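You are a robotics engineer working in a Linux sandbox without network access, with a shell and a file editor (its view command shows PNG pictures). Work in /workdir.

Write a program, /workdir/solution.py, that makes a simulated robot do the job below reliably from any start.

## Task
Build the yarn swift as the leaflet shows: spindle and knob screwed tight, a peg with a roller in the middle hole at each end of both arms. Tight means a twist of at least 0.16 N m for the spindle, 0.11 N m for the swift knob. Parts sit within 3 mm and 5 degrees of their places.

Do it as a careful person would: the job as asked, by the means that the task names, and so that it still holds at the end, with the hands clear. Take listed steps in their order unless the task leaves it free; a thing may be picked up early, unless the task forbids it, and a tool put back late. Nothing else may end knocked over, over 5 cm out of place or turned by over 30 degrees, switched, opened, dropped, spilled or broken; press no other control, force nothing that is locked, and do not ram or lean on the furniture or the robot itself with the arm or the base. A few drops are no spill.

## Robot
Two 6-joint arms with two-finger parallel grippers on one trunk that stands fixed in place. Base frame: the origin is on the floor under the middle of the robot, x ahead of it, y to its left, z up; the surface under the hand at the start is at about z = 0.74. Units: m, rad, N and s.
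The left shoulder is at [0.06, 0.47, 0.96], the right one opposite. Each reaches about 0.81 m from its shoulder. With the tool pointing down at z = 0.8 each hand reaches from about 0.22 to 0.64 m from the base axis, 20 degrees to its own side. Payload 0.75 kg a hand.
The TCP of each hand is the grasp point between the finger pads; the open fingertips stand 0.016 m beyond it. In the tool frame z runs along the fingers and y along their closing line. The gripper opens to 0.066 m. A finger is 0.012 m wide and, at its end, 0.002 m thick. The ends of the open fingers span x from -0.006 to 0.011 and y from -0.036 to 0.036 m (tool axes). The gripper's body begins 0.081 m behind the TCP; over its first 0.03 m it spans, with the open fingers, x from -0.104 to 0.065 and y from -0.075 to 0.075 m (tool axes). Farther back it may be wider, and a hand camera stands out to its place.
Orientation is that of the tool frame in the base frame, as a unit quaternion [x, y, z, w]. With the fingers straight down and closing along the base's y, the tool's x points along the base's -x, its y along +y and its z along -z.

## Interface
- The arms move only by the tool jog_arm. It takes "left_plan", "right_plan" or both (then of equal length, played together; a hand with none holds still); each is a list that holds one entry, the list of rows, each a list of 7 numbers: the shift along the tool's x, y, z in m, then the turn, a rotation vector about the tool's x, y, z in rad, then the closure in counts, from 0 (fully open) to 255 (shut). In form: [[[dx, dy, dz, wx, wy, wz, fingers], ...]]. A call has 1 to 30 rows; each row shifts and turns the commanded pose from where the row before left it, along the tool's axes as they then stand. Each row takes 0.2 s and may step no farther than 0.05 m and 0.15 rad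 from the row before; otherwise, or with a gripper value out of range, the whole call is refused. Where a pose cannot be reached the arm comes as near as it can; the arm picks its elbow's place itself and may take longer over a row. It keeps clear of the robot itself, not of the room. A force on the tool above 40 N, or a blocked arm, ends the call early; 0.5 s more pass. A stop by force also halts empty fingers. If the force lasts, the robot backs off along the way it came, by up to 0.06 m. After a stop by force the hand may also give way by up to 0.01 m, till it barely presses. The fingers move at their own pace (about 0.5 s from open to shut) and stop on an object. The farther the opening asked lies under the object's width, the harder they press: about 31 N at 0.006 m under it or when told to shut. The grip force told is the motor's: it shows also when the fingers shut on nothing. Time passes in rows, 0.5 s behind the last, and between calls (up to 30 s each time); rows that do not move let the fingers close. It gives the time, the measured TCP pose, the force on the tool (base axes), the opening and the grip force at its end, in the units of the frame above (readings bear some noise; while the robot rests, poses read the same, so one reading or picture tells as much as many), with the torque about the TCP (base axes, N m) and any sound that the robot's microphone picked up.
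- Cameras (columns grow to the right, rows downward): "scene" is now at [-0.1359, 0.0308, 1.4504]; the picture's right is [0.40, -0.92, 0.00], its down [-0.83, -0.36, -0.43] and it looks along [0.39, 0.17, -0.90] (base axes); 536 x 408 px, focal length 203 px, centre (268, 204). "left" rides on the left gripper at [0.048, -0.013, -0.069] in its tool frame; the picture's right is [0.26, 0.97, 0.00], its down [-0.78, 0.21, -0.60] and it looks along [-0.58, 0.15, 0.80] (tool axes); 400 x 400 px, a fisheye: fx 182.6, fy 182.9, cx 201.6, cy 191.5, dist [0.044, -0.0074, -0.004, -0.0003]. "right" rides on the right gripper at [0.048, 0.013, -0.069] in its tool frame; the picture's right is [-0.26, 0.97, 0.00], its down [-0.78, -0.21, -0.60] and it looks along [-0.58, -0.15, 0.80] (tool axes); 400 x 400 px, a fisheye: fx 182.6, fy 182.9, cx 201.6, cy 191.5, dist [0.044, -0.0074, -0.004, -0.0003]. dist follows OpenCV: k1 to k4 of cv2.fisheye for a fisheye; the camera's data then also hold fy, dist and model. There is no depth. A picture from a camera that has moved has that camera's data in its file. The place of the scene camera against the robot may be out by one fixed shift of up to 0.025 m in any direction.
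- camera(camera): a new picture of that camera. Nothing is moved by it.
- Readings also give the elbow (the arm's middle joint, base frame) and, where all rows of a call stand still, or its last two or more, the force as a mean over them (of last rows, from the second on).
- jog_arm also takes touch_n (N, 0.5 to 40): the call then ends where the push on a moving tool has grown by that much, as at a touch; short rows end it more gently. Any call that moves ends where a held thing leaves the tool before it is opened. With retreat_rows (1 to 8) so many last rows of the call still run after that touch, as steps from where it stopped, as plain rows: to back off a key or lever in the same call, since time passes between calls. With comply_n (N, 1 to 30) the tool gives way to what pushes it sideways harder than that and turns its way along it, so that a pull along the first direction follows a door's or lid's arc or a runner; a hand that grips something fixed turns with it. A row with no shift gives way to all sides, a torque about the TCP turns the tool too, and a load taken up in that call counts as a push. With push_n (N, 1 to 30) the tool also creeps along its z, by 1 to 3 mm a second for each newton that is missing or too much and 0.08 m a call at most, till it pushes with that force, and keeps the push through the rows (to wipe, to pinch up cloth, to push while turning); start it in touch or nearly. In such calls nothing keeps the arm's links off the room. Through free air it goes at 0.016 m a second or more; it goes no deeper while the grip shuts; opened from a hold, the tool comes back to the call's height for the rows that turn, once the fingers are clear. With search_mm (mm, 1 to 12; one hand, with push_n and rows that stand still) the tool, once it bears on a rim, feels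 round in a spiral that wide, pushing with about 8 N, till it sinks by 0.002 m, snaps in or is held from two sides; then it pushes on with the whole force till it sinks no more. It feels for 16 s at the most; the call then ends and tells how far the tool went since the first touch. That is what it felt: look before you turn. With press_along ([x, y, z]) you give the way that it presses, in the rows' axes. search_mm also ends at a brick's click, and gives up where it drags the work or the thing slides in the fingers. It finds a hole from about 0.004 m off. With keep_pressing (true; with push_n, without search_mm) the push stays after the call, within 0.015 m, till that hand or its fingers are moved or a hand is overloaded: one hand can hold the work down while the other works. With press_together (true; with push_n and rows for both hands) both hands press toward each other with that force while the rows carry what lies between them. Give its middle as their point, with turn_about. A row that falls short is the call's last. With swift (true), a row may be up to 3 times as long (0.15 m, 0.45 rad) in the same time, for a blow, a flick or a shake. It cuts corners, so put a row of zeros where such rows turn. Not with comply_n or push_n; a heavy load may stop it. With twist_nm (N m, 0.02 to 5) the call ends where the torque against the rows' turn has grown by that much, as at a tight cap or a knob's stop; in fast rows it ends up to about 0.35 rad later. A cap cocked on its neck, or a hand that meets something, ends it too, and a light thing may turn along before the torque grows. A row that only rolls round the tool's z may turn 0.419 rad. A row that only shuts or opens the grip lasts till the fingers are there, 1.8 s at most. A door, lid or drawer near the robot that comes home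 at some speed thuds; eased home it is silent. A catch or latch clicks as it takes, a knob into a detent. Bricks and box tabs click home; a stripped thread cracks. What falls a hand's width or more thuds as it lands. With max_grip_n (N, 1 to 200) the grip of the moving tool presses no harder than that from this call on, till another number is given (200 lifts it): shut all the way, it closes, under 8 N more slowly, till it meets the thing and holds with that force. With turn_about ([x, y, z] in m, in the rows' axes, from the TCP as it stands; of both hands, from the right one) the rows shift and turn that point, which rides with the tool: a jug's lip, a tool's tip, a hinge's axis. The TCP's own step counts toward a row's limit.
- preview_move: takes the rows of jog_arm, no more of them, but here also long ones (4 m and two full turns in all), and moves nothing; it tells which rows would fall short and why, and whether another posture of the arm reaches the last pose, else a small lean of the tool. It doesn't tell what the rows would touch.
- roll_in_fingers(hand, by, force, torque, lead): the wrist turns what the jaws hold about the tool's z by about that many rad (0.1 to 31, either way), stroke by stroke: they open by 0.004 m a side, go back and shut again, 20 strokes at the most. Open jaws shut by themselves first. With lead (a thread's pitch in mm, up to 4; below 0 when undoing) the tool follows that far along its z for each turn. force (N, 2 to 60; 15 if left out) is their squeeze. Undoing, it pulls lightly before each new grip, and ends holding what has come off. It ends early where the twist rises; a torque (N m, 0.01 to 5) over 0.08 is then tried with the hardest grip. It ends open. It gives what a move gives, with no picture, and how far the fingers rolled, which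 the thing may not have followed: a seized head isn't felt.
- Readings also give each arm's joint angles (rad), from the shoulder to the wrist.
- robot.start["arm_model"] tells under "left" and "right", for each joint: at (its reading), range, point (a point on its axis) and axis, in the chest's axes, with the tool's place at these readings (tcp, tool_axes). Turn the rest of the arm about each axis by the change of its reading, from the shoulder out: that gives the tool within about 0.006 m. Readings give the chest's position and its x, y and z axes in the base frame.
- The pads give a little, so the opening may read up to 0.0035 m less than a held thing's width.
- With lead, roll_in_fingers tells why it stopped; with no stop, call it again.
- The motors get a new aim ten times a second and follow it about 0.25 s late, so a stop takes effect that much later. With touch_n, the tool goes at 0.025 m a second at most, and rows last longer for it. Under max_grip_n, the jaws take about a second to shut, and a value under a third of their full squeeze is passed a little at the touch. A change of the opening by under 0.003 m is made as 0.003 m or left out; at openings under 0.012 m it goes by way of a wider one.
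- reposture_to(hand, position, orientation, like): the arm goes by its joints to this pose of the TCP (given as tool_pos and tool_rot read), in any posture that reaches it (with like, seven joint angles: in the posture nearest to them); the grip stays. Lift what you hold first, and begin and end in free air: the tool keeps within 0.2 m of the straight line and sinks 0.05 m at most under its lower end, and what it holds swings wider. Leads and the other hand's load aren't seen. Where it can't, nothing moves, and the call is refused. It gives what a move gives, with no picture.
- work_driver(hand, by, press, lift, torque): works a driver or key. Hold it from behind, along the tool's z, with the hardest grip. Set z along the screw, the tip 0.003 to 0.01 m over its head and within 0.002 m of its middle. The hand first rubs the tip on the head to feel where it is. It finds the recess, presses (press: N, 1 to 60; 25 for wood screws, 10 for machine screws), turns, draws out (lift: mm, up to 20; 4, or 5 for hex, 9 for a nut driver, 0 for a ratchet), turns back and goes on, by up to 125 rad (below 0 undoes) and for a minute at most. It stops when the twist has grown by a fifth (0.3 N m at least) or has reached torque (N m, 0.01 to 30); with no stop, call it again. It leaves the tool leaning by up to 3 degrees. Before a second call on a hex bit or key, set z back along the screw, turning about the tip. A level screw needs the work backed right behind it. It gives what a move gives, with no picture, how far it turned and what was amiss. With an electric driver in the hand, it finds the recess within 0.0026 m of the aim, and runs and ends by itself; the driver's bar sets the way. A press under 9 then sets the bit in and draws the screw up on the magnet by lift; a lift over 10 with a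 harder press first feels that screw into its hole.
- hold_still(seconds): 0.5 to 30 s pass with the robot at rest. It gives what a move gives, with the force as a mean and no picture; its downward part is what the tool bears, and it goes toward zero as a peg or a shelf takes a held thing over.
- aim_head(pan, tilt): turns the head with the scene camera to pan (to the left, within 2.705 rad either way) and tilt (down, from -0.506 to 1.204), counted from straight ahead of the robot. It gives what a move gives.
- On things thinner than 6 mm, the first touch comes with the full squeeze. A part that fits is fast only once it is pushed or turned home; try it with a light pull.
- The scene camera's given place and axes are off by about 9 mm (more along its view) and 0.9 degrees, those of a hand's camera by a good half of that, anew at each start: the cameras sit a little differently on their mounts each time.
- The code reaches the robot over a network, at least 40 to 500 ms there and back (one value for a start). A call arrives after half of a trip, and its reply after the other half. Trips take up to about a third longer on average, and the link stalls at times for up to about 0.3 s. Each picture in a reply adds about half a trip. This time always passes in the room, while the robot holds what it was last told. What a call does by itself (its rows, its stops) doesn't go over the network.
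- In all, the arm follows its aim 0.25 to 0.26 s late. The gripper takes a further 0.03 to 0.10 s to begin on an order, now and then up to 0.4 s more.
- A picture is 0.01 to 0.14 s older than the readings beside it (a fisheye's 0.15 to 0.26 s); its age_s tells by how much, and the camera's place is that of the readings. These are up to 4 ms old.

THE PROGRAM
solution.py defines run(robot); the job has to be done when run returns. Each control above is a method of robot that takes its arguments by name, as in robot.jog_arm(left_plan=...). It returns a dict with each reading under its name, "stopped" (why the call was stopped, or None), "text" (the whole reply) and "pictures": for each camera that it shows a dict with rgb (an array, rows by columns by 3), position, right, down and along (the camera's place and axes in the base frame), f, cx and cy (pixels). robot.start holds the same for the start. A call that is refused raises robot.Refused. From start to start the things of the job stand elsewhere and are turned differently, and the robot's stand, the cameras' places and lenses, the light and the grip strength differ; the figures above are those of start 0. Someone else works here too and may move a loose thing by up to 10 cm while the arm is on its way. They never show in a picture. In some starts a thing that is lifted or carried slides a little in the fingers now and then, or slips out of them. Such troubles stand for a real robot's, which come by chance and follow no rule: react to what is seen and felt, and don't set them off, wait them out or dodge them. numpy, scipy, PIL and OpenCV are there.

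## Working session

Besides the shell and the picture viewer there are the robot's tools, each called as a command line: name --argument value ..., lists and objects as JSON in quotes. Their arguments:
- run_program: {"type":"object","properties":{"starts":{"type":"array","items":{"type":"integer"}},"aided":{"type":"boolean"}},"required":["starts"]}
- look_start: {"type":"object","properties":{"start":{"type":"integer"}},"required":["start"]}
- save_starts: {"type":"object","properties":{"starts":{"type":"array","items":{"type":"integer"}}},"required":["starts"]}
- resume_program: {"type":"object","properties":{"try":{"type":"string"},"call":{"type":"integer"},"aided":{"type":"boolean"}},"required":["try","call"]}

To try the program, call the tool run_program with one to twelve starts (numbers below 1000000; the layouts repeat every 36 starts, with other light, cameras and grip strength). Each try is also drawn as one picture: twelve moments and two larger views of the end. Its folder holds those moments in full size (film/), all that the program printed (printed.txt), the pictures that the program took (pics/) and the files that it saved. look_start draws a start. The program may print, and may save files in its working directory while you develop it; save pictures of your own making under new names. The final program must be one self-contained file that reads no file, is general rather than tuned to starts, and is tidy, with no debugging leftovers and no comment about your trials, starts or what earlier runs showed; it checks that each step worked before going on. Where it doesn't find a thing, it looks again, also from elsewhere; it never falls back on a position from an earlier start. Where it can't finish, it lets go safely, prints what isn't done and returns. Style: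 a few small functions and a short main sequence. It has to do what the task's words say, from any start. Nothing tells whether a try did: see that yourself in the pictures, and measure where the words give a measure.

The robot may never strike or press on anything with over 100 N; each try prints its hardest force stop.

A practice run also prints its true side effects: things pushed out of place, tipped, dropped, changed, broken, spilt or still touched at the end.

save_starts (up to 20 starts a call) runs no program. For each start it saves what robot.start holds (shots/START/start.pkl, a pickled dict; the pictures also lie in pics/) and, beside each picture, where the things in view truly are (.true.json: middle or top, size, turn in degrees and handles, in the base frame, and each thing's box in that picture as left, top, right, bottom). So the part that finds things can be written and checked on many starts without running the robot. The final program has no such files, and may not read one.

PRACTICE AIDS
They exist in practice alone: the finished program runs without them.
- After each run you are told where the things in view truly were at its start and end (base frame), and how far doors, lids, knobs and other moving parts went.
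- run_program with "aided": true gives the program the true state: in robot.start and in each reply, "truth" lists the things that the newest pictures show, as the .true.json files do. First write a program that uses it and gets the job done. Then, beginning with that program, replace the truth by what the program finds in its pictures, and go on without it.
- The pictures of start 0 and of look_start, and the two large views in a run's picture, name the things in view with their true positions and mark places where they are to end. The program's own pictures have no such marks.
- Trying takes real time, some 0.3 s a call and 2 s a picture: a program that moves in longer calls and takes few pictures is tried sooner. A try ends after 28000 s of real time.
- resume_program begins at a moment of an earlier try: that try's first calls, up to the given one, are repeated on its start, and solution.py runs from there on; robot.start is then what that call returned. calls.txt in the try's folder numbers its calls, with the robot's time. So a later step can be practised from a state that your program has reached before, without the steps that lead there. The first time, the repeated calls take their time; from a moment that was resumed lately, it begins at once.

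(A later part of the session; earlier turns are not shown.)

```bash
cd /workdir && cat src/a_geometry.py src/b_parts.py
```

```text
"""Builds the yarn swift of the leaflet.

The hand cameras find the parts by colour and then follow them by their outlines.
One Kalman filter holds the places of all parts together with the errors of the
arms and of the camera mounts, so every move is aimed by what was last seen.
"""
import itertools

import cv2
import numpy as np
from scipy.spatial import ConvexHull
from scipy.spatial.transform import Rotation

MM, DEG = 1e-3, np.pi / 180
TABLE = 0.74
X, Y, Z = np.eye(3)
norm, inv = np.linalg.norm, np.linalg.inv


class Trouble(Exception):
    """A step did not work as planned."""


class DeadEnd(Exception):
    """Trying again will not help."""


# ---------------------------------------------------------------- geometry

def rot(vector):
    """The rotation matrix for a rotation vector; like its neighbours it also takes stacks."""
    return Rotation.from_rotvec(np.reshape(vector, (-1, 3))).as_matrix().reshape(*np.shape(vector), 3)


def frame(point=(0, 0, 0), R=np.eye(3)):
    T = np.zeros((*np.broadcast_shapes(np.shape(point)[:-1], R.shape[:-2]), 4, 4))
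    T[..., :3, :3], T[..., :3, 3], T[..., 3, 3] = R, point, 1
    return T


def turned(axis, angle):
    return frame(R=rot(np.multiply.outer(angle, axis)))


def apply(T, points):
    return points @ T[..., :3, :3].swapaxes(-1, -2) + (T[..., None, :3, 3] if T.ndim > 2 else T[:3, 3])


def unit(v):
    return v / (norm(v, axis=-1, keepdims=True) + 1e-12)


def raised(T, height):
    return frame(np.multiply.outer(height, Z)) @ T


def nudge(T, step):
    """Shifts T by step[:3] and turns it about its own origin by step[3:]."""
    return frame(T[..., :3, 3] + step[..., :3], rot(step[..., 3:]) @ T[..., :3, :3])


def gap(A, B):
    """The step that nudges A onto B."""
    return np.r_[B[:3, 3] - A[:3, 3], Rotation.from_matrix(B[:3, :3] @ A[:3, :3].T).as_rotvec()]


def between(A, B, pace):
    """Poses from just after A to B, at most pace (and three times as many rad) apart."""
    step = gap(A, B)
    count = int(max(norm(step[:3]), norm(step[3:]) / 3) / pace) + 1
    return nudge(A, np.outer(np.arange(1, count + 1) / count, step))


def about(point, R=np.eye(3)):
    """Turns a step about this point, in the axes R, into a step about the origin."""
    x, y, z = point
    M = np.zeros((6, 6))
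    M[:3, :3] = M[3:, 3:] = R
    M[:3, 3:] = np.array([[0, -z, y], [z, 0, -x], [-y, x, 0]]) @ R
    return M


def spread(x, y, z, rx, ry, rz):
    """Standard deviations of a pose, given in mm and degrees."""
    return np.array([x * MM, y * MM, z * MM, rx * DEG, ry * DEG, rz * DEG])


def heading(v):
    return np.arctan2(v[1], v[0])


def wrap(angle, period=2 * np.pi):
    return (angle + period / 2) % period - period / 2


def turn_onto(a, b):
    """The shortest rotation that takes the direction a to b."""
    axis = np.cross(a, b)
    return rot(unit(axis) * np.arctan2(norm(axis), a @ b))


# ---------------------------------------------------------------- shapes, in mm

# Red, green and blue of a top face over those of the table; then the shade of a side face.
COLOURS = dict(
    walnut=(.80, .57, .44, .45), pale=(1.53, 1.14, .76, .53), red=(1.3, .66, .47, .48),
    black=(.55, .48, .44, .42), white=(1.72, 1.5, 1.35, .48), green=(.65, .97, .55, .46),
    yellow=(1.72, 1.37, .44, .57), brass=(1.3, .95, .4, .55), steel=(1.15, 1., .92, .7),
    peg=(1.5, 1.1, .72, .72), rack=(1.19, .79, .48, .55), finger=(.3, .27, .25, .9))


class Solid:
    """A convex body with its faces and with sample points along its edges."""

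    def __init__(self, corners, colour, shade=1.0, step=1.5):
        self.corners = corners = np.array(corners, float) * MM
        self.colour = np.array(COLOURS[colour]) * [shade, shade, shade, 1]
        self.shiny = colour == "steel"
        hull = ConvexHull(corners)
        self.planes = np.unique(hull.equations.round(7), axis=0)
        normals, edges, long = hull.equations[:, :3], [], []
        for i, k in np.ndindex(hull.neighbors.shape):
            j = hull.neighbors[i, k]
            a, b = corners[np.delete(hull.simplices[i], k)]
            length = norm(b - a)
            if j > i and normals[i] @ normals[j] < .9995 and length > .3 * MM:
                n = int(np.ceil(length / (step * MM)))
                edges += [(a + (b - a) * (m + .5) / n, (b - a) / n, normals[i], normals[j]) for m in range(n)]
                long += [length > 90 * MM] * n
        self.edges, self.long = np.array(edges), np.array(long)


def box(xs, ys, zs, colour, **more):
    return Solid(list(itertools.product(xs, ys, zs)), colour, **more)


def circles(profile, x=0):
    angles = np.arange(32) * np.pi / 16
    return [(x + d / 2 * np.cos(a), d / 2 * np.sin(a), z) for d, z in profile for a in angles]


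def lathe(profile, colour, **more):
    """A round body from (diameter, height) pairs."""
    return Solid(circles(profile), colour, **more)


def rod(diameter, low, high, colour, **more):
    return lathe([(diameter, low), (diameter, high)], colour, **more)


class Bore(Solid):
    """A dark upright hole, or the paler lip around one."""

    def __init__(self, diameter, low, high, colour, x=0, lip=False):
        super().__init__(circles([(diameter, low), (diameter, high)], x), colour, shade=.65 if lip else .33)
        self.radius, self.ends = diameter / 2 * MM, np.array([(x, 0, low), (x, 0, high)]) * MM
        self.through = not (x or lip)
        heights = self.edges[:, 0, 2] / MM
        rim = (heights > high - .01) | (heights < low + .01) & self.through
        self.edges, self.long = self.edges[rim], self.long[rim]
        self.edges[:, 2], self.edges[:, 3] = Z, -Z


def chamfered_bore(low, high, colour, diameter=10.8, lip=1.):
    return [Bore(diameter + 2 * lip, high - lip, high, colour, lip=True), Bore(diameter, low + lip, high - lip, colour)]


def bar(length, colour, notch_up, peg_holes=()):
    def level(z):
        return z if notch_up else 20 - z

    end = length / 2
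    cheek = [(14.3, 10), (14.3, 18.5), (15.8, 20), (end, 20), (end, 10)]
    return [box((-end, end), (-14, 14), (level(0), 10), colour),
            *[Solid([(side * x, y, level(z)) for x, z in cheek for y in (-14, 14)], colour) for side in (-1, 1)],
            *([Bore(10.8, 1, 9, colour)] if notch_up else chamfered_bore(10, 20, colour)),
            *[Bore(10.4, 5, 19, colour, side * x) for x in peg_holes for side in (-1, 1)]]


def fingers(opening):
    """The two fingers in the tool frame."""
    shape = [(-1.4, 0, 16.9), (8.5, 0, 16.9), (-1.4, 1.6, 16.9), (8.5, 1.6, 16.9),
             (-29.4, 7.8, -60), (23.5, 7.8, -60), (-29.4, 20, -60), (23.5, 36, -60)]
    return [Solid([(x, side * (opening / MM / 2 + y), z) for x, y, z in shape], "finger") for side in (-1, 1)]


def knuckles(opening):
    """The bulges at the fingers' roots, which also hide part of the picture."""
    shape = [(x, y, z) for x, z in ((13, -16), (33, -45), (33, -75), (0, -75)) for y in (5, 45)]
    return [Solid([(x, side * (opening / MM / 2 + y), z) for x, y, z in shape], "finger", step=99) for side in (-1, 1)]


BASE, FOOT, SPINDLE, SLEEVE, THRUST = "swift base", "cross foot", "spindle", "riser sleeve", "thrust washer"
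PALE, RED, WASHER, KNOB = "pale arm", "red arm", "top washer", "swift knob"
PEG, ROLLER, RACK = "wooden peg", "yarn roller", "peg block"
BARS = (BASE, FOOT, PALE, RED)
OBLONG = (*BARS, RACK)
RACK_HOLES = (-45, 0, 45, 90, -90)  # the last one is the spindle's
SHAPES = {
    BASE: bar(260, "walnut", True),
    FOOT: bar(260, "walnut", False),
    PALE: bar(390, "pale", True, (120, 150, 180)),
    RED: bar(390, "red", False, (120, 150, 180)),
    SPINDLE: [rod(28, 18, 34, "brass"), lathe([(6, 3), (7.6, 4), (7.6, 18)], "steel"), rod(10, 34, 89.3, "steel"),
              lathe([(7.6, 89.3), (7.6, 103), (5.6, 104)], "steel")],
    SLEEVE: [rod(26, 0, 20, "black"), *chamfered_bore(0, 20, "black")],
    THRUST: [rod(44, 0, 8, "white"), Bore(11, 1, 7, "white")],
    WASHER: [rod(26, 0, 8, "green"), *chamfered_bore(0, 8, "green")],
    KNOB: [lathe([(34, 0), (34, 15), (24, 20)], "walnut", shade=1.1)],
    PEG: [lathe([(7.5, 0), (9.9, 1.5), (9.9, 83.5), (7.5, 85)], "peg")],
    ROLLER: [lathe([(21, 45), (32, 48), (32, 50)], "yellow"), rod(21, 5, 45, "yellow"),
             lathe([(32, 0), (32, 2), (21, 5)], "yellow"), *chamfered_bore(0, 50, "yellow", 11, 1.4)],
    RACK: [box((-110, 110), (-30, 30), (0, 22), "rack")],
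}


class Body:
    """Solids that move as one."""

    parent = None

    def __init__(self, solids, pose=None):
        self.solids = solids
        corners = np.vstack([solid.corners for solid in solids])
        self.low, self.high = corners.min(0), corners.max(0)
        self.bounds = np.c_[np.vstack([np.eye(3), -np.eye(3)]), np.r_[-self.high, self.low]]
        if pose is not None:
            self.pose = pose


PLATE = Body([box((-240, 183), (-600, 600), (770, 832), "black", step=999)], np.eye(4))
MOUNTS = Body([box((-100, 170), (y - 110, y + 110), (832, 1050), "black", step=999) for y in (-470, 470)], np.eye(4))
```

```bash
cd /workdir && cat src/c_vision.py src/d_filter.py
```

```text
# ---------------------------------------------------------------- pictures

TINT = np.eye(3) - 1 / 6  # counts a change of hue twice as much as one of brightness
SHADOW = .82  # the table's brightness right beside a thing
HAND_SHADOW = .62  # the shade of any face between the fingers


class View:
    """A picture of a fisheye hand camera."""

    def __init__(self, picture, camera, hand):
        self.image = cv2.GaussianBlur(picture["rgb"].astype(np.float32), (0, 0), .6)
        self.camera, self.hand, self.white = camera, hand, 255
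        self.focal = np.array([picture["f"], picture["fy"]])
        self.middle = np.array([picture["cx"], picture["cy"]])
        self.angles = np.linspace(0, 1.45, 500)
        self.radii = self.angles * np.polyval([*picture["dist"][::-1], 1], self.angles ** 2)

    def project(self, points):
        p = apply(inv(self.camera.pose), points)
        r = np.hypot(p[..., 0], p[..., 1]) + 1e-12
        scale = np.interp(np.arctan2(r, p[..., 2]), self.angles, self.radii) / r
        return self.middle + self.focal * p[..., :2] * scale[..., None]

    def rays(self, pixels):
        p = (pixels - self.middle) / self.focal
        r = norm(p, axis=-1, keepdims=True) + 1e-12
        angle, pose = np.interp(r, self.radii, self.angles), self.camera.pose
        return pose[:3, 3], np.concatenate([np.sin(angle) * p / r, np.cos(angle)], -1) @ pose[:3, :3].T

    def on_plane(self, pixels, z):
        eye, rays = self.rays(pixels)
        return eye + rays * (z - eye[2]) / np.minimum(rays[..., 2:], -.01)

    def sample(self, pixels, image=None):
        image = self.image if image is None else image.astype(np.float32)
        return cv2.remap(image, pixels.astype(np.float32), None, cv2.INTER_LINEAR)

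    def inside(self, pixels):
        return norm(pixels - self.middle, axis=-1) < 186

    def looks(self, colour):
        """How a colour comes out, without and with some glare on it."""
        return [np.minimum(colour + glare * np.array(COLOURS["white"][:3]) * colour[..., 1:2], self.white) for glare in (0, .16)]


def resemblance(colours, colour, hue_leeway, light_leeway):
    """How much, from 0 to 1, these colours look like that one."""
    hue = norm(unit(colours) - unit(colour), axis=-1)
    light = np.log(norm(colours, axis=-1) / norm(colour) + 1e-3)
    return np.exp(-(hue / hue_leeway) ** 4 - (light / light_leeway) ** 4)


def bareness(colours):
    return resemblance(colours, np.full(3, SHADOW), .065, .7)


def enter(planes, eye, rays):
    """Where rays enter a convex body: whether, how far from the eye and through which face."""
    slope = planes[:, :3] @ rays.T
    reach = -(planes[:, :3] @ eye + planes[:, 3])[:, None] / (slope + 1e-15)
    front = np.where(slope < 0, reach, -9)
    near, far = front.max(0), np.where(slope < 0, 9, reach).min(0)
    return (near < far) & (far > 0), near, front


def cast(view, pixels, bodies):
    """What these pixels should show: depth, number of the body (-1: the table) and colour."""
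    eye, rays = view.rays(pixels)
    depth, owner, colour = np.full(len(rays), 9.), np.full(len(rays), -1), np.ones_like(rays)
    shade, beyond_hole = np.ones(len(rays)), np.zeros(len(rays), bool)
    for number, body in enumerate(bodies):
        pose = body.pose
        start, along = (eye - pose[:3, 3]) @ pose[:3, :3], rays @ pose[:3, :3]
        some = np.flatnonzero(enter(body.bounds, start, along)[0])
        for solid in body.solids[::-1]:  # its bores come first, and take their rays from the rest
            if not len(some):
                break
            if isinstance(solid, Bore):
                reach = (solid.ends[:, 2:] - start[2]) / along[some, 2]
                out, hit = norm(start + reach[..., None] * along[some] - solid.ends[:, None], axis=2) < solid.radius + .1 * MM
                hit &= along[some, 2] < 0
                near, up, tested, some = reach[0], np.ones(len(some)), some, some[~hit]
                if solid.through and body.parent is view.camera.parent:
                    beyond_hole[tested], hit = hit & out, hit & ~out
            else:
                hit, near, front = enter(solid.planes, start, along[some])
                up, tested = (solid.planes[:, :3] @ pose[2, :3])[front.argmax(0)].clip(-.4, 1), some
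            hit &= (near < depth[tested]) & (near > 0)
            depth[tested[hit]], owner[tested[hit]], colour[tested[hit]] = near[hit], number, solid.colour[:3]
            shade[tested[hit]] = solid.colour[3] + (1 - solid.colour[3]) * up[hit]
    from_hand = norm(eye + depth[:, None] * rays - view.camera.parent.pose[:3, 3], axis=1)
    shade += (HAND_SHADOW - shade) * np.interp(from_hand, (.018, .06), (.9, 0))
    shade[beyond_hole & (owner >= 0)] *= .45
    return depth, owner, np.minimum(colour * shade[:, None], view.white)


EDGE = np.dtype([("local", float, 3), ("point", float, 3), ("step", float, 3), ("owner", int), ("long", bool),
                 ("shiny", bool), ("pixel", float, 2), ("normal", float, 2), ("mean", float, 3),
                 ("contrast", float, 3), ("weight", float), ("crease", bool), ("sure", bool)])


def contours(body, number, eye):
    """The points on a body's rims and creases that face the eye."""
    pose, found = body.pose, []
    for solid in body.solids:
        points, steps, one, other = solid.edges.transpose(1, 0, 2)
        sight = (eye - pose[:3, 3]) @ pose[:3, :3] - points
        sees_one, sees_other = (sight * one).sum(1) > 0, (sight * other).sum(1) > 0
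        keep = (sees_one != sees_other) | sees_one & ((one * other).sum(1) < .8)
        edges = np.zeros(keep.sum(), EDGE)
        edges["local"], edges["long"], edges["crease"] = points[keep], solid.long[keep], (sees_one & sees_other)[keep]
        edges["point"], edges["step"] = apply(pose, points[keep]), steps[keep] @ pose[:3, :3].T
        edges["owner"], edges["shiny"] = number, solid.shiny
        found.append(edges)
    return np.concatenate(found)


def outline(view, bodies, others):
    """The edges of these bodies that the picture should show, with the contrast across each."""
    eye = view.camera.pose[:3, 3]
    edges = np.concatenate([contours(body, number, eye) for number, body in enumerate(bodies)])
    edges["pixel"] = view.project(edges["point"])
    tangent = view.project(edges["point"] + edges["step"]) - edges["pixel"]
    edges["normal"] = unit(tangent[:, ::-1] * [-1, 1])
    spaced = np.diff(np.cumsum(norm(tangent, axis=1).clip(0, 2)) // 2, prepend=0) > 0
    edges = edges[spaced & view.inside(edges["pixel"])]
    across = edges["pixel"] + np.array([0, .9, -.9, 2.3, -2.3])[:, None, None] * edges["normal"]
    free = (cast(view, np.vstack(across[[0, 3, 4]]), [view.hand])[1].reshape(3, -1) < 0).all(0)
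    edges, across = edges[free], across[:, free]
    depth, owner, colour = cast(view, np.vstack(across), [*bodies, *others, PLATE])
    colour[owner < 0] = SHADOW
    depth, owner, colour = depth.reshape(5, -1), owner.reshape(5, -1), colour.reshape(5, -1, 3)
    edges["mean"] = colour[1:].mean(0)
    edges["contrast"] = (colour[1::2] - colour[2::2]).mean(0) / edges["mean"] @ TINT
    size = norm(edges["contrast"], axis=1)
    clutter = norm((colour[1:3] - colour[3:]) / edges["mean"] @ TINT, axis=2).sum(0)
    edges["weight"] = np.where(edges["shiny"], .5, (size / .4).clip(0, 1) ** 2 * size / (size + 1.5 * clutter + 1e-6))
    distance = norm(edges["point"] - eye, axis=1)
    edges["sure"] = ~edges["shiny"] | (distance < .16)  # from afar, glints on steel blur its edges
    plain = (depth[0] > distance - .7 * MM) & ~(edges["shiny"] & edges["crease"])
    return edges[plain & (owner[1:3] == edges["owner"]).any(0) & (edges["weight"] > .15)]


def likeness(edges, difference):
    """How strongly, and how well (0 to 1), colour differences across edges agree with those expected."""
    seen = difference / edges["mean"] @ TINT
    size = np.sqrt(np.einsum("...k,...k", seen, seen)) + 1e-6
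    strength = np.where(edges["shiny"], size, np.einsum("...k,...k", seen, unit(edges["contrast"])))
    enough = np.where(edges["shiny"], .25, .5 * norm(edges["contrast"], axis=1))
    return strength, (strength / enough).clip(0, 1) * (strength / size) ** 2


def match(view, edges, pixels, reach):
    """Looks across each edge for its place in the picture; gives those places and how good they are."""
    offsets = np.arange(-reach - 1.5, reach + 1.6, .5)
    profile = view.sample(pixels + offsets[:, None, None] * edges["normal"])
    strength, good = likeness(edges, profile[4:] - profile[:-4])
    before, here, after, offsets = strength[:-2], strength[1:-1], strength[2:], offsets[3:-3]
    good = good[1:-1] * (here >= before) * (here > after)
    merit = good * np.exp(-.5 * (offsets[:, None] / reach) ** 2) * (1 + .1 * here.clip(0, 2))
    best = merit.argmax(0), np.arange(len(edges))
    fine = .25 * ((before - after) / np.minimum(before - 2 * here + after, -1e-6))[best].clip(-1, 1)
    return pixels + (offsets[best[0]] + fine)[:, None] * edges["normal"], good[best] * (good[best] > .2)


def search(view, edges, guesses):
    """Anneals random guesses (body, guess, step) toward the steps that lay the edges best on the picture."""
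    def moved(some, steps):
        steps = steps[some["owner"]].swapaxes(0, 1)
        return view.project(some["point"] + steps[..., :3] + np.cross(steps[..., 3:], some["point"]))

    some = np.concatenate([kind[::len(kind) // 50 + 1] for kind in (edges[edges["long"]], edges[~edges["long"]])])
    doubt = np.std(moved(some, guesses[:, :50]) - some["pixel"])
    best, scale, count = np.zeros_like(guesses[:, :1]), 1., guesses.shape[1]
    while doubt * scale > 1.2:
        guesses = np.roll(guesses, 7, axis=1)
        steps = np.concatenate([best, best[:, np.arange(count) % best.shape[1]] + scale * guesses], 1)
        pixels, width = moved(some, steps), np.clip(doubt * scale / 2.5, 1.5, 4) * some["normal"]
        good = likeness(some, view.sample(pixels + width) - view.sample(pixels - width))[1]
        merit = good @ some["weight"] / some["weight"].sum()
        merit -= .006 * ((pixels - some["pixel"]) ** 2).mean((1, 2)) / doubt ** 2
        best, scale = steps[:, np.argsort(-merit)[:12]], scale * .5
    return moved(edges, best[:, :1])[0]


def slopes(view, edges):
    """How far each edge moves along its normal, in pixels, for a step about the origin."""
    pixels = view.project(edges["point"] + np.vstack([np.zeros(3), 1e-5 * np.eye(3)])[:, None])
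    slope = ((pixels[1:] - pixels[0]) * edges["normal"]).sum(2).T / 1e-5
    return pixels[0], np.c_[slope, np.cross(edges["point"], slope)]


def share_found(edges, found, apart):
    """The share of a body's outline that was found; if asked, the least of those for its long sides, steel and the rest."""
    weight = edges["weight"] * edges["sure"] * ~edges["crease"]
    sorts = [edges["long"], edges["shiny"], ~edges["long"] & ~edges["shiny"]]
    sorts = [weight * sort for sort in sorts if apart and weight @ sort > 10] or [weight]
    return min(sort @ (found * (1 + .5 * edges["shiny"])) / max(sort.sum(), 1e-6) for sort in sorts)


# ---------------------------------------------------------------- the filter

ON_TABLE = spread(1, 1, .02, .01, .01, 1)


class Node:
    """A pose, relative to a parent, that the filter estimates."""

    def __init__(self, world, parent, local, doubt):
        self.world, self.parent, self.local = world, parent, local
        self.block = slice(len(world.cov), len(world.cov) + len(doubt))
        world.cov = np.pad(world.cov, (0, len(doubt)))
        world.cov[self.block, self.block] = np.diag(doubt ** 2)
        world.nodes.append(self)

    @property
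    def pose(self):
        return self.parent.pose @ self.local if self.parent else self.local

    def corrected(self, local, step):
        return nudge(local, step)

    def lever(self):
        """The step of this pose, about the origin, for a change of each of the filter's numbers."""
        lever = self.parent.lever() if self.parent else np.zeros((6, len(self.world.cov)))
        lever[:, self.block] = about(self.pose[:3, 3], self.parent.pose[:3, :3] if self.parent else np.eye(3))
        return lever


class Part(Node, Body):
    """A thing on the table (no parent), in a hand or in the swift."""

    def __init__(self, world, kind):
        Node.__init__(self, world, None, np.eye(4), ON_TABLE)
        Body.__init__(self, SHAPES[kind])
        self.kind, self.known, self.missing, self.loose, self.handled = kind, False, True, False, False
        self.seat, self.shown, self.found, self.votes, self.mishaps = None, 0., 0., 0., 0

    @property
    def centre(self):
        return apply(self.pose, (self.low + self.high) / 2)

    def put(self, parent, pose, doubt, pivot=None):
        """Forgets the old estimate and starts from this pose in the base frame."""
        self.parent, self.local, self.known = parent, inv(parent.pose) @ pose if parent else pose, True
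        self.world.cov[self.block] = self.world.cov[:, self.block] = 0
        self.loosen(doubt, pivot)

    def loosen(self, doubt, pivot=None):
        """Allows for a shift of this size, and a turn about the pivot, in the parent's axes."""
        lever = np.eye(6) if pivot is None else about(pivot - self.local[:3, 3])
        self.world.cov[self.block, self.block] += lever * doubt ** 2 @ lever.T
        self.loose = True

    def tie_to(self, camera):
        """Makes a place that was read off a picture share the errors of that camera."""
        lever, sight = inv(about(self.pose[:3, 3])) @ camera.lever(), self.centre - camera.pose[:3, 3]
        lever[:3] -= np.outer(sight / sight[2], lever[2])
        lever[3:5] = 0
        mixing = np.eye(len(self.world.cov))
        mixing[self.block] += lever
        self.world.cov = mixing @ self.world.cov @ mixing.T

    def turn_round(self):
        """Counts a symmetric part's ends the other way round."""
        self.local = self.local @ turned(Z, np.pi)
        for child in self.world.parts:
            if child.parent is self:
                child.local = turned(Z, np.pi) @ child.local

    def lineage(self):
        """This part and those that carry it, down to the one on the table or in a hand."""
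        return [self] + (self.parent.lineage() if isinstance(self.parent, Part) else [])

    def family(self):
        return [self] + [part for child in self.world.parts if child.parent is self for part in child.family()]


class Fixture(Body):
    """Solids that ride on a hand."""

    def __init__(self, arm, solids):
        super().__init__(solids)
        self.parent, self.lever = arm, arm.lever

    @property
    def pose(self):
        return self.parent.pose


class World:
    """All estimated poses and their covariance."""

    def __init__(self):
        self.nodes, self.cov, self.random = [], np.zeros((0, 0)), np.random.default_rng(0)
        self.parts = [Part(self, kind) for kind in [*SHAPES, *[PEG, ROLLER] * 3]]
        self.arms, self.bare, self.backdrop = [], 0, TABLE

    def known(self, but=()):
        return [part for part in self.parts if part.known and part not in but]

    def all(self, kind):
        return [part for part in self.parts if part.kind == kind]

    def memory(self):
        return self.cov.copy(), [vars(node).copy() for node in self.nodes]

    def recall(self, memory):
        self.cov = memory[0].copy()
        for node, state in zip(self.nodes, memory[1]):
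            vars(node).update(state)

    def fit(self, view, bodies, needed=.35):
        """Corrects the estimate by the outlines of these bodies; gives those that the picture confirms."""
        before, others = [node.local for node in self.nodes], self.known(but=bodies)
        levers = np.array([body.lever() for body in bodies]) - view.camera.lever()
        change, trusted = np.zeros(len(self.cov)), np.ones(len(bodies), bool)

        def residuals():
            poses = np.array([body.pose for body in bodies])[edges["owner"]]
            edges["point"] = np.einsum("nij,nj->ni", poses[:, :3, :3], edges["local"]) + poses[:, :3, 3]
            pixels, slope = slopes(view, edges)
            return ((places - pixels) * edges["normal"]).sum(1), slope

        def solve(slack):
            miss, slope = residuals()
            weight = good * edges["weight"] * edges["sure"] / (1 + (miss / slack) ** 2) / .8 ** 2
            information, pull = np.zeros_like(self.cov), np.zeros_like(change)
            for number in np.flatnonzero(trusted):
                own = edges["owner"] == number
                weighed = levers[number].T @ (slope[own].T * weight[own])
                information += weighed @ slope[own] @ levers[number]
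                pull += weighed @ miss[own]
            cov = np.linalg.solve(np.eye(len(change)) + self.cov @ information, self.cov)
            change[:] = cov @ (pull + information @ change)
            for node, local in zip(self.nodes, before):
                node.local = node.corrected(local, change[node.block])
            return (cov + cov.T) / 2

        edges = outline(view, bodies, others)
        for body in bodies:
            body.shown = body.found = 0.0
        if len(edges) < 8:
            return []
        values, vectors = np.linalg.eigh(self.cov)
        draws = vectors * np.sqrt(values.clip(0)) @ self.random.standard_normal((len(values), 500))
        start = search(view, edges, 1.3 * (levers @ draws).swapaxes(1, 2))
        for reach in (4, 3, 2):
            if reach < 4 and len(again := outline(view, bodies, others)) >= 8:
                edges, start = again, again["pixel"]
            places, good = match(view, edges, start, reach)
            solve(99 if reach == 4 else reach / 3)
            solve(reach / 4)
        found = (abs(residuals()[0]) < 1) * (good / .6).clip(0, 1)
        for number, body in enumerate(bodies):
            own = edges["owner"] == number
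            body.shown = edges["weight"][own] @ edges["sure"][own]
            body.found = share_found(edges[own], found[own], not isinstance(body.parent, Part))
            trusted[number] = body.shown > 8 and body.found > needed
        self.cov = solve(.5)
        note(view, edges, found)  #dev
        return list(itertools.compress(bodies, trusted))

    def follow(self, view):
        """Fits the parts that should lie still, then one by one those that may have moved."""
        groups = {None: []}
        for part in sorted(self.known(), key=lambda part: len(part.lineage())):
            groups.setdefault(next((other for other in part.lineage() if other.loose), None), []).append(part)
        seen = [part for group in groups.values() if group for part in self.fit(view, group)]
        for part in seen:
            part.loosen(.08 * ON_TABLE)
            part.loose = part.missing = False
        for part in self.known(but=seen):
            plain = part.shown > 25 and norm(gap(view.camera.pose, part.pose)[:2]) < .25
            vouched = part.kind != RACK and any(member.found > .5 for member in part.family())
            part.missing |= plain and part.found < .25 and part.parent is None and not vouched
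        return seen
```

```bash
cd /workdir && cat src/e_arm.py src/f_plan.py
```

```text
# ---------------------------------------------------------------- the arms

LOWEST = np.array([-3.0, -1.78, .36, -1.9, .12, -2.95])
HIGHEST = np.array([3.0, 1.20, 2.75, 1.9, 2.15, 2.95])
LAG = np.array([4.5, 0, 7, 3, 3, 5]) * 1e-3  # rad by which friction keeps each joint short of its aim
LIFT_LAG = np.array([0, .024, 0, 0, 0, 0])  # and so much more for each metre of reach
RUN_UP = np.array([24, 40, 30, 24, 26, 32]) * 1e-3  # rad that bring each joint to a steady slide
STIFFNESS = np.array([170, 200, 220, 30, 80, 30])  # N m / rad
WOBBLE = spread(1.2, 1.2, .8, .25, .25, .6)  # the part of the tool's error that changes from pose to pose
WIDE, EMPTY = .066, .004


def shoulder(side):
    return np.array([.06, .47 * side, .96])


def forward(side, joints):
    """The tool's pose, and its step for a turn of each joint."""
    links = ((0, 0, 0), (.0595, 0, .3), (0, 0, .3), (0, 0, 0), (0, 0, 0), (0, 0, .1998))
    T, axes, pivots = frame(shoulder(side)), [], []
    for angle, axis, link in zip(np.moveaxis(joints, -1, 0), (-side * Z, Y, Y, -side * Z, Y, -side * Z), links):
        T = T @ turned(axis, angle)
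        axes.append(T[..., :3, :3] @ axis)
        pivots.append(T[..., :3, 3])
        T = T @ frame(link)
    return T, np.moveaxis(np.concatenate([np.cross(axes, T[..., :3, 3] - np.array(pivots)), axes], -1), 0, -1)


def backward(side, T):
    """The joint angles for a pose of the tool, whether or not the joints go so far."""
    x, y, z = np.moveaxis(T[..., :3, 3] - .1998 * T[..., :3, 2] - shoulder(side), -1, 0)
    upper, crook = np.hypot(.0595, .3), np.arctan2(.0595, .3)
    bend = np.arccos(np.clip((x * x + y * y + z * z - upper ** 2 - .09) / (.6 * upper), -1, 1))
    swing = np.arctan2(y, x)
    lean = np.arctan2(np.hypot(x, y), z) - np.arctan2(.3 * np.sin(bend), upper + .3 * np.cos(bend))
    M = np.moveaxis(turned(Y, -lean - bend) @ turned(Z, -swing) @ T, (-2, -1), (0, 1))
    return np.stack([-side * swing, lean - crook, bend + crook, -side * np.arctan2(M[1, 2], M[0, 2]),
                     np.arccos(np.clip(M[2, 2], -1, 1)), -side * np.arctan2(M[2, 1], -M[2, 0])], -1)


def leeway(joints):
    """How far the nearest joint is from its limit."""
    return np.minimum(joints - LOWEST, HIGHEST - joints).min(-1)


class Arm(Node):
    """One arm with its camera. Its pose is the true one: the reading plus the estimated errors.

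    These are the wobble (6), the joints' offsets (6) and sag (3), and the shoulder's shift (3).
    """

    def __init__(self, world, robot, name):
        super().__init__(world, None, np.zeros(18), np.r_[WOBBLE, .02, .015, .015, .05, .03, .03, [.02] * 3, [.005] * 3])
        self.robot, self.name, self.side = robot, name, 1 if name == "left" else -1
        self.take_in(robot.start)
        self.aim, self.closure, self.push, self.looked_at = self.reading, 0, 0, self.joints
        self.aim_known, self.sag, self.lead = False, np.array([0, -.007, -.011, 0, 0, 0]), np.zeros(6)
        picture = robot.start["pictures"][name]
        axes = Rotation.from_matrix(np.array([picture[key] for key in ("right", "down", "along")]).T).as_matrix()
        mount = inv(self.reading) @ frame(picture["position"], axes)
        self.camera = Node(world, self, mount, spread(4, 4, 5, .3, .3, .3))
        self.table_colour = np.array([130., 148, 162])
        world.arms.append(self)

    def errors(self, joints):
        steps = forward(self.side, joints)[1]
        same = np.broadcast_to(np.eye(6), steps.shape)
        return np.concatenate([same, steps, (steps * steps[..., 2:3, :])[..., [1, 2, 4]], same[..., :3]], -1)

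    @property
    def load(self):
        return next((part for part in self.world.parts if part.parent is self), None)

    @property
    def pose(self):
        return nudge(self.reading, self.effect @ self.local)

    def corrected(self, local, step):
        return local + step

    def lever(self):
        lever = np.zeros((6, len(self.world.cov)))
        lever[:, self.block] = about(self.pose[:3, 3]) @ self.effect
        return lever

    def pose_at(self, joints):
        return nudge(forward(self.side, joints)[0], self.errors(joints) @ self.local)

    def joints_for(self, pose):
        """The joint readings at which the tool truly has this pose."""
        joints = backward(self.side, pose)
        for _ in range(2):
            joints = backward(self.side, nudge(pose, -self.errors(joints) @ self.local))
        return joints

    def take_in(self, reply):
        turn = Rotation.from_quat(reply[self.name + "_tool_rot"]).as_matrix()
        self.reading = frame(reply[self.name + "_tool_pos"], turn)
        self.joints = backward(self.side, self.reading)
        self.effect = self.errors(self.joints)
        self.opening = reply[self.name + "_grip_width"]
        self.force, self.twist = np.array(reply[self.name + "_contact_force"]), reply[self.name + "_ft_torque"][2]
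        return reply

    def send(self, aims):
        """Commands these poses, a row each, and keeps track of where the robot is aiming."""
        for first in range(0, len(aims), 30):
            poses = [self.aim, *aims[first:first + 30]]
            rows = [[*gap(np.eye(4), inv(a) @ b).tolist(), self.closure] for a, b in zip(poses, poses[1:])]
            reply = self.take_in(self.robot.jog_arm(**{self.name + "_plan": [rows]}))
            self.aim = poses[-1]
            if reply["stopped"] or "out of reach" in reply["text"] or norm(gap(self.aim, self.reading)[:3]) > .07:
                self.aim, self.aim_known = self.reading, False
                raise Trouble(reply["stopped"] or "the hand fell short of its aim")
            if self.load and self.opening < EMPTY:
                raise Trouble(f"the {self.load.kind} has slipped out")

    def regain_aim(self):
        """Tells the robot, in free air, to aim just where it is thought to."""
        if not self.aim_known:
            joints = self.joints.clip(LOWEST + .15, HIGHEST - .1)
            pose = forward(self.side, joints)[0]
            try:
                self.take_in(self.robot.reposture_to(
                    hand=self.name, position=pose[:3, 3].tolist(), like=np.insert(joints, 2, 0).tolist(),
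                    orientation=Rotation.from_matrix(pose[:3, :3]).as_quat().tolist()))
            except self.robot.Refused as refusal:
                raise Trouble(refusal) from None
            self.aim, self.aim_known = pose, True

    def run(self, way, push=0., trust=0.):
        """Goes through these joint angles, aiming off by what sag, friction and a downward push will take.

        Trust is the share of the remaining miss that is put down to sag.
        """
        aims, levers = [self.aim], -forward(self.side, way)[1][:, 2]
        for row, (last, joints, lever) in enumerate(zip([self.joints, *way], way, levers), 1):
            bent = lever * np.interp(row, (0, 3 if push else 1), (self.push, push)) / STIFFNESS
            self.lead = np.clip(self.lead + 2 * (joints - last), -LAG - 2 * LIFT_LAG * lever, LAG)
            self.lead[1] *= push <= 0
            aim = np.clip(joints + self.sag + self.lead + bent, LOWEST, HIGHEST)
            aims += list(between(aims[-1], forward(self.side, aim)[0], .048))
        self.push = push
        self.send(aims[1:])
        self.sag += trust * np.clip(way[-1] - self.joints, -.02, .02)

    def line(self, pose, pace=.02, trust=0.):
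        """Moves straight to a pose, by at most pace a row."""
        self.run(self.joints_for(between(self.pose, pose, pace)), trust=trust)

    def approach(self, pose, trust):
        """Comes down on a pose in free air, always in the same way, and learns from what is amiss."""
        joints, above = self.joints_for(raised(pose, [0, .005]))
        run_up = RUN_UP * np.where([0, 0, 1, 0, 1, 0], np.sign(above - joints), [1, -1, 0, -1, 0, 1])
        self.run(joints + np.outer([1, 1, .8, .6, .45, .3, .15, 0], run_up), trust=trust)
        say('approach', mm(gap(pose, self.pose)))  #dev

    def grip(self, opening):
        before, self.closure = self.closure, int(np.clip(round(255 * (1 - opening / WIDE)), 0, 255))
        if self.closure != before:
            self.send([self.aim])

    def steady_twist(self):
        return np.mean([self.twist] + [self.robot.hold_still(seconds=.5)[self.name + "_ft_torque"][2] for _ in range(3)])

    def picture(self):
        """Takes a picture and scales its colours to those of the table."""
        kept = np.exp(-.02 - norm(self.joints - self.looked_at) / .8)
        wobble, cov = slice(self.block.start, self.block.start + 6), self.world.cov
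        self.local, self.looked_at = self.local * np.r_[[kept] * 6, [1] * 12], self.joints
        cov[wobble] *= kept
        cov[:, wobble] *= kept
        cov[wobble, wobble] += np.diag((1 - kept ** 2) * WOBBLE ** 2 + spread(0, 0, 0, .1, .1, .4) ** 2)
        hand = Fixture(self, fingers(self.opening) + knuckles(self.opening))
        view = View(self.robot.camera(camera=self.name)["pictures"][self.name], self.camera, hand)
        pixels = np.mgrid[10:400:12, 10:300:12].reshape(2, -1).T
        x, y, _ = view.on_plane(pixels, TABLE).T
        bare = view.inside(pixels) & (.2 < x) & (x < .65) & (-.35 < y) & (y < .85)
        colours = view.sample(pixels[None])[0]
        bare &= cast(view, pixels, [PLATE, hand, *self.world.known()])[1] < 0
        bare &= resemblance(colours, self.table_colour, .08, 1.5) > .5
        if bare.sum() > 20:
            self.table_colour = np.median(colours[bare], 0)
        view.image, view.white = view.image / self.table_colour.astype(np.float32), view.white / self.table_colour
        return view

    def find_camera(self):
        """Finds how the camera sits on the hand from the outlines of the fingers."""
        for opening in (WIDE, .04, .02):
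            self.grip(opening)
            view = self.picture()
            view.hand = Fixture(self, knuckles(self.opening) + [box((-60, 20), (-99, 99), (-70, -42), "finger", step=999)])
            self.world.fit(view, [Fixture(self, fingers(self.opening))], needed=.25)
        self.grip(WIDE)


# ---------------------------------------------------------------- room to move

CELL, CORNER, GRID = 2 * MM, np.array([-.1, -.9]), (1050, 550)
DOWN = turned(Y, np.pi)


def cells(points):
    return ((points[..., :2] - CORNER) / CELL).round().astype(int).clip(0, np.array(GRID[::-1]) - 1)


def disc(radius):
    return cv2.getStructuringElement(cv2.MORPH_ELLIPSE, (2 * round(radius / CELL) + 1,) * 2)


def heights_of(bodies):
    """A map of how high these bodies stand."""
    heights = np.full(GRID, TABLE, np.float32)
    solids = [apply(body.pose, solid.corners) for body in bodies for solid in body.solids]
    for corners in sorted(solids, key=lambda corners: corners[:, 2].max()):
        cv2.fillConvexPoly(heights, cv2.convexHull(cells(corners).astype(np.int32)), corners[:, 2].max())
    return heights


class Relief:
    """The heights of all that stands in the way of a hand."""

    def __init__(self, world, but=(), more=()):
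        self.widened = {0: np.maximum(world.backdrop, heights_of([PLATE, MOUNTS, *world.known(but), *more]))}

    def room(self, points, margin):
        """How far the lowest of these points is above all that stands within the margin."""
        if margin not in self.widened:
            self.widened[margin] = cv2.dilate(self.widened[0], disc(margin))
        column, row = np.moveaxis(cells(points), -1, 0)
        return (points[..., 2] - self.widened[margin][row, column]).min(-1)

    def bare_under(self, body, poses, margin):
        """Whether the table is free under a body in each of these poses."""
        points = apply(poses, lattice(body.low, body.high, .02))
        return self.room(points * (1, 1, 0) + (TABLE + MM) * Z, margin) > 0


def lattice(low, high, spacing):
    counts = np.ceil(np.subtract(high, low) / spacing).astype(int) + 1
    return np.array(list(itertools.product(*map(np.linspace, low, high, counts))))


def finger_points(opening):
    ends = np.array([solid.corners for solid in fingers(opening)]).reshape(2, 2, 2, 2, 3)
    along, across = np.array([0, .06, .13, .2, .3, .42, .55, .7, .85, 1, 1.15]), np.linspace(0, 1, 5)
    return np.einsum("ai,bj,faybk->fyijk", [1 - along, along], [1 - across, across], ends).reshape(-1, 3)


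HOUSING = np.vstack([lattice((-104, -75, -81), (65, 75, -81), 22), lattice((-104, -75, -150), (65, 75, -115), 45),
                     lattice((35, -28, -66), (62, 28, -66), 28), lattice((-45, -45, -240), (45, 45, -190), 45)]) * MM


def travel(arm, goal):
    """Takes the hand up, over all that is in the way, and down to a pose."""
    load, start = arm.load, arm.pose
    relief, points = Relief(arm.world, but=load.family() if load else ()), np.vstack([HOUSING, finger_points(arm.opening)[::4]])
    if load:
        points = np.vstack([points, apply(load.local, lattice(load.low, load.high, .03))])
    lowest = LOWEST.copy()
    lowest[2] = np.clip(min(arm.joints[2], arm.joints_for(goal)[2]), LOWEST[2], .7)  # the elbow stays bent
    unsure = any(part.missing for part in arm.world.parts)
    for level, bow in itertools.product(np.arange(.9 if unsure else .78, 1.1, .02), (0, -.06, .06, -.12)):
        tops = [raised(pose, max(0, level - pose[2, 3])) for pose in (start, goal)]
        first, last = arm.joints_for(np.array(tops)).clip(lowest, HIGHEST)
        middle = backward(arm.side, frame(bow * X) @ forward(arm.side, (first + last) / 2)[0])
        share = np.linspace(0, 1, int(max(abs(last - first).max() / .12, norm(gap(*tops)[:3]) / .03)) + 2)[:, None]
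        across = (first + share * (last - first) + share * (1 - share) * (4 * middle - 2 * (first + last))).clip(lowest, HIGHEST)
        if relief.room(apply(arm.pose_at(across), points), .02).min() > .018:
            up, down = between(start, tops[0], .025), between(tops[1], goal, .025)
            return arm.run(np.vstack([arm.joints_for(up), across[1:], arm.joints_for(down)]).clip(lowest, HIGHEST))
    raise Trouble("no free way for the hand")


# ---------------------------------------------------------------- choosing grasps

# Where the pads take a part (along its length, and height), how far the fingertips go beyond, and its width there.
HOLDS = {kind: np.array(hold) * MM for kind, hold in {
    **dict.fromkeys(BARS, (33, 10, 5, 28)), SPINDLE: (0, 26, 6, 28), SLEEVE: (0, 10, 6, 26), THRUST: (0, 5, 4, 44),
    WASHER: (0, 5, 4, 26), KNOB: (0, 9, 6, 34), PEG: (0, 58, 7, 10), ROLLER: (0, 49, 9, 32),
    RACK: (-33, 18, 8, 60)}.items()}
TIP = np.array([3.5, 0, 16.9]) * MM
PITCHES = np.array([0, *[sign * angle for angle in (10, 20, 28, 35, 45, 55, 65, 78, 90, 102, 115, 125, 135, 150, 165)
                         for sign in (1, -1)], 180]) * DEG
NEVER = 1e3


def twins(part, pose):
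    """The poses in which the part looks and fits the same."""
    if part.kind in OBLONG:
        return pose @ turned(Z, [0, np.pi] if part.kind in BARS else [0])
    level = np.arctan2(pose[2, 1], pose[2, 0]) if abs(pose[2, 2]) < .7 else 0
    poses = pose @ turned(Z, level + np.arange(24) * 15 * DEG)
    return poses if part.kind in (SPINDLE, KNOB) else np.vstack([poses, poses @ raised(DOWN, part.high[2])])


def tool_on(part, poses, pitch):
    """The tool's poses for holding a part, drawn back so that the fingertips clear the table."""
    along, height, bite, width = HOLDS[part.kind]
    tools = poses @ frame((along, 0, height)) @ turned(Y, pitch) @ DOWN @ frame(bite * Z - TIP)
    tips = np.vstack([solid.corners[:4] for solid in fingers(width + 10 * MM)])
    low = (TABLE + MM - apply(tools, tips)[..., 2].min(-1)) / np.maximum(-tools[..., 2, 2], .1)
    return tools @ frame(np.multiply.outer(low.clip(0, bite), -Z))


def strain(arm, tools, opening, relief):
    """How awkward these poses of the tool are: tilted, near a joint's limit or close to things."""
    cost, some = np.full(tools.shape[:-2], NEVER), tools[..., 2, 2] < -.3
    some[some] = leeway(backward(arm.side, tools[some])) > -.1
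    if some.any():
        joints = arm.joints_for(tools[some])
        lifted = arm.joints_for(raised(tools[some], .09))
        free = np.min([leeway(joints), (joints[:, 2] - LOWEST[2]) / 2.5, (lifted[:, 2] - LOWEST[2]) / 2 + .04], 0)
        cost[some] = (2 * np.arccos(-tools[some, 2, 2].clip(-1, 1)) ** 2 + .03 * joints[:, 5] ** 2
                      + np.interp(free, (.02, .07, .3), (5, 1, 0), left=NEVER))
    tips = finger_points(opening)
    for points, beside, below, price in ((tips, 0, -3, NEVER), (HOUSING, 4, 0, NEVER), (tips, 2, 0, 4), (HOUSING, 10, 4, 4),
                                         (tips, 6, 0, .6), (HOUSING, 20, 12, .6), (tips, 10, 0, .3)):
        some = cost < NEVER
        cost[some] += price * (relief.room(apply(tools[some], points), beside * MM) < below * MM)
    return cost


def holds(part, pose, relief):
    """The strain of holding a part in this pose, for each arm, pitch of the fingers and twin pose."""
    tools = tool_on(part, twins(part, pose), PITCHES[:, None])
    end_on = np.interp(PITCHES / DEG, (-20, 10), (0, .5))[:, None] * (part.kind in (PEG, ROLLER))  # as the camera sees it
    return np.array([strain(arm, tools, HOLDS[part.kind][3] + 14 * MM, relief) + end_on for arm in part.world.arms])


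def resting(part, spot, yaw=0., lying=False):
    """The pose of a part that stands or lies on the table with its middle over this spot."""
    pose = turned(Z, yaw) @ turned(Y, (98 if part.kind == SPINDLE else 90) * DEG * lying)
    corners = apply(pose, np.vstack([solid.corners for solid in part.solids]))
    return frame([*(spot[:2] - apply(pose, (part.low + part.high) / 2)[:2]), TABLE - corners[:, 2].min()]) @ pose


def free_places(part, relief, middle, count, yaw=0., lying=False):
    """Poses of a part on bare table, well apart, near this middle and if possible with room around."""
    spots = lattice((.24, -.45), (.58, .85), .012)
    poses = frame(np.c_[spots, np.zeros(len(spots))]) @ resting(part, np.zeros(2), yaw, lying)
    cost, found = norm((spots - middle[:2]) * [.6, 1], axis=1), []
    for margin, price in ((.01, NEVER), (.02, .06), (.035, .04)):
        cost[cost < NEVER] += price * ~relief.bare_under(part, poses[cost < NEVER], margin)
    while len(found) < count and cost.min() < NEVER:
        found.append(poses[cost.argmin()])
        cost[norm(spots - spots[cost.argmin()], axis=1) < .06] = NEVER
    return found


def stopovers(part, relief):
    """Poses on the table in which a part could be set down and taken anew."""
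    stands = part.kind not in (SPINDLE, PEG)
    lies = part.kind not in OBLONG and (part.pose[2, 2] < .7 or not stands)
    stops = []
    for middle in np.array([(.32, 0), (.36, .45), (.36, -.25)]):
        stops += free_places(part, relief, middle, stands * (4 if middle[1] else 7))
        for yaw in np.arange(8 if lies or part.kind in OBLONG else 0) * np.pi / 4:
            stops += free_places(part, relief, middle, 2, yaw, lies)
    return stops


def route(part, goal, without=()):
    """The easiest way to bring a part to a goal, if need be setting it down to change hand or grasp.

    Gives the strain and the first leg: the arm, the tool's pose on the part and where to set it down (None: the goal).
    """
    world = part.world
    relief = Relief(world, but=[*part.family(), *without])
    first, last = holds(part, part.pose, relief), holds(part, goal, relief).min(2)
    first += world.random.random(first.shape) * max(part.mishaps - 1, 0)  # what keeps failing is tried another way
    stops = [None] + (stopovers(part, relief) if (first.min(2) + last).min() > 2 else [])
    ends = [last] + [holds(part, stop, relief).min(2) + .7 for stop in stops[1:]]
    ends = np.array(ends)
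    onward = np.r_[0, [NEVER] * (len(ends) - 1)]
    for _ in range(2):
        onward = np.minimum(onward, ((ends[:, None] + ends).min((2, 3)) + onward).min(1))
    total = first + (ends + onward[:, None, None])[..., None]
    stop, arm, pitch, twin = np.unravel_index(total.argmin(), total.shape)
    grasp = inv(part.pose) @ tool_on(part, twins(part, part.pose)[twin], PITCHES[pitch])
    say('route', part.kind, total.min(), 'stop', stop, world.arms[arm].name, 'pitch', PITCHES[pitch] / DEG)  #dev
    return total.min(), world.arms[arm], grasp, stops[stop]
```

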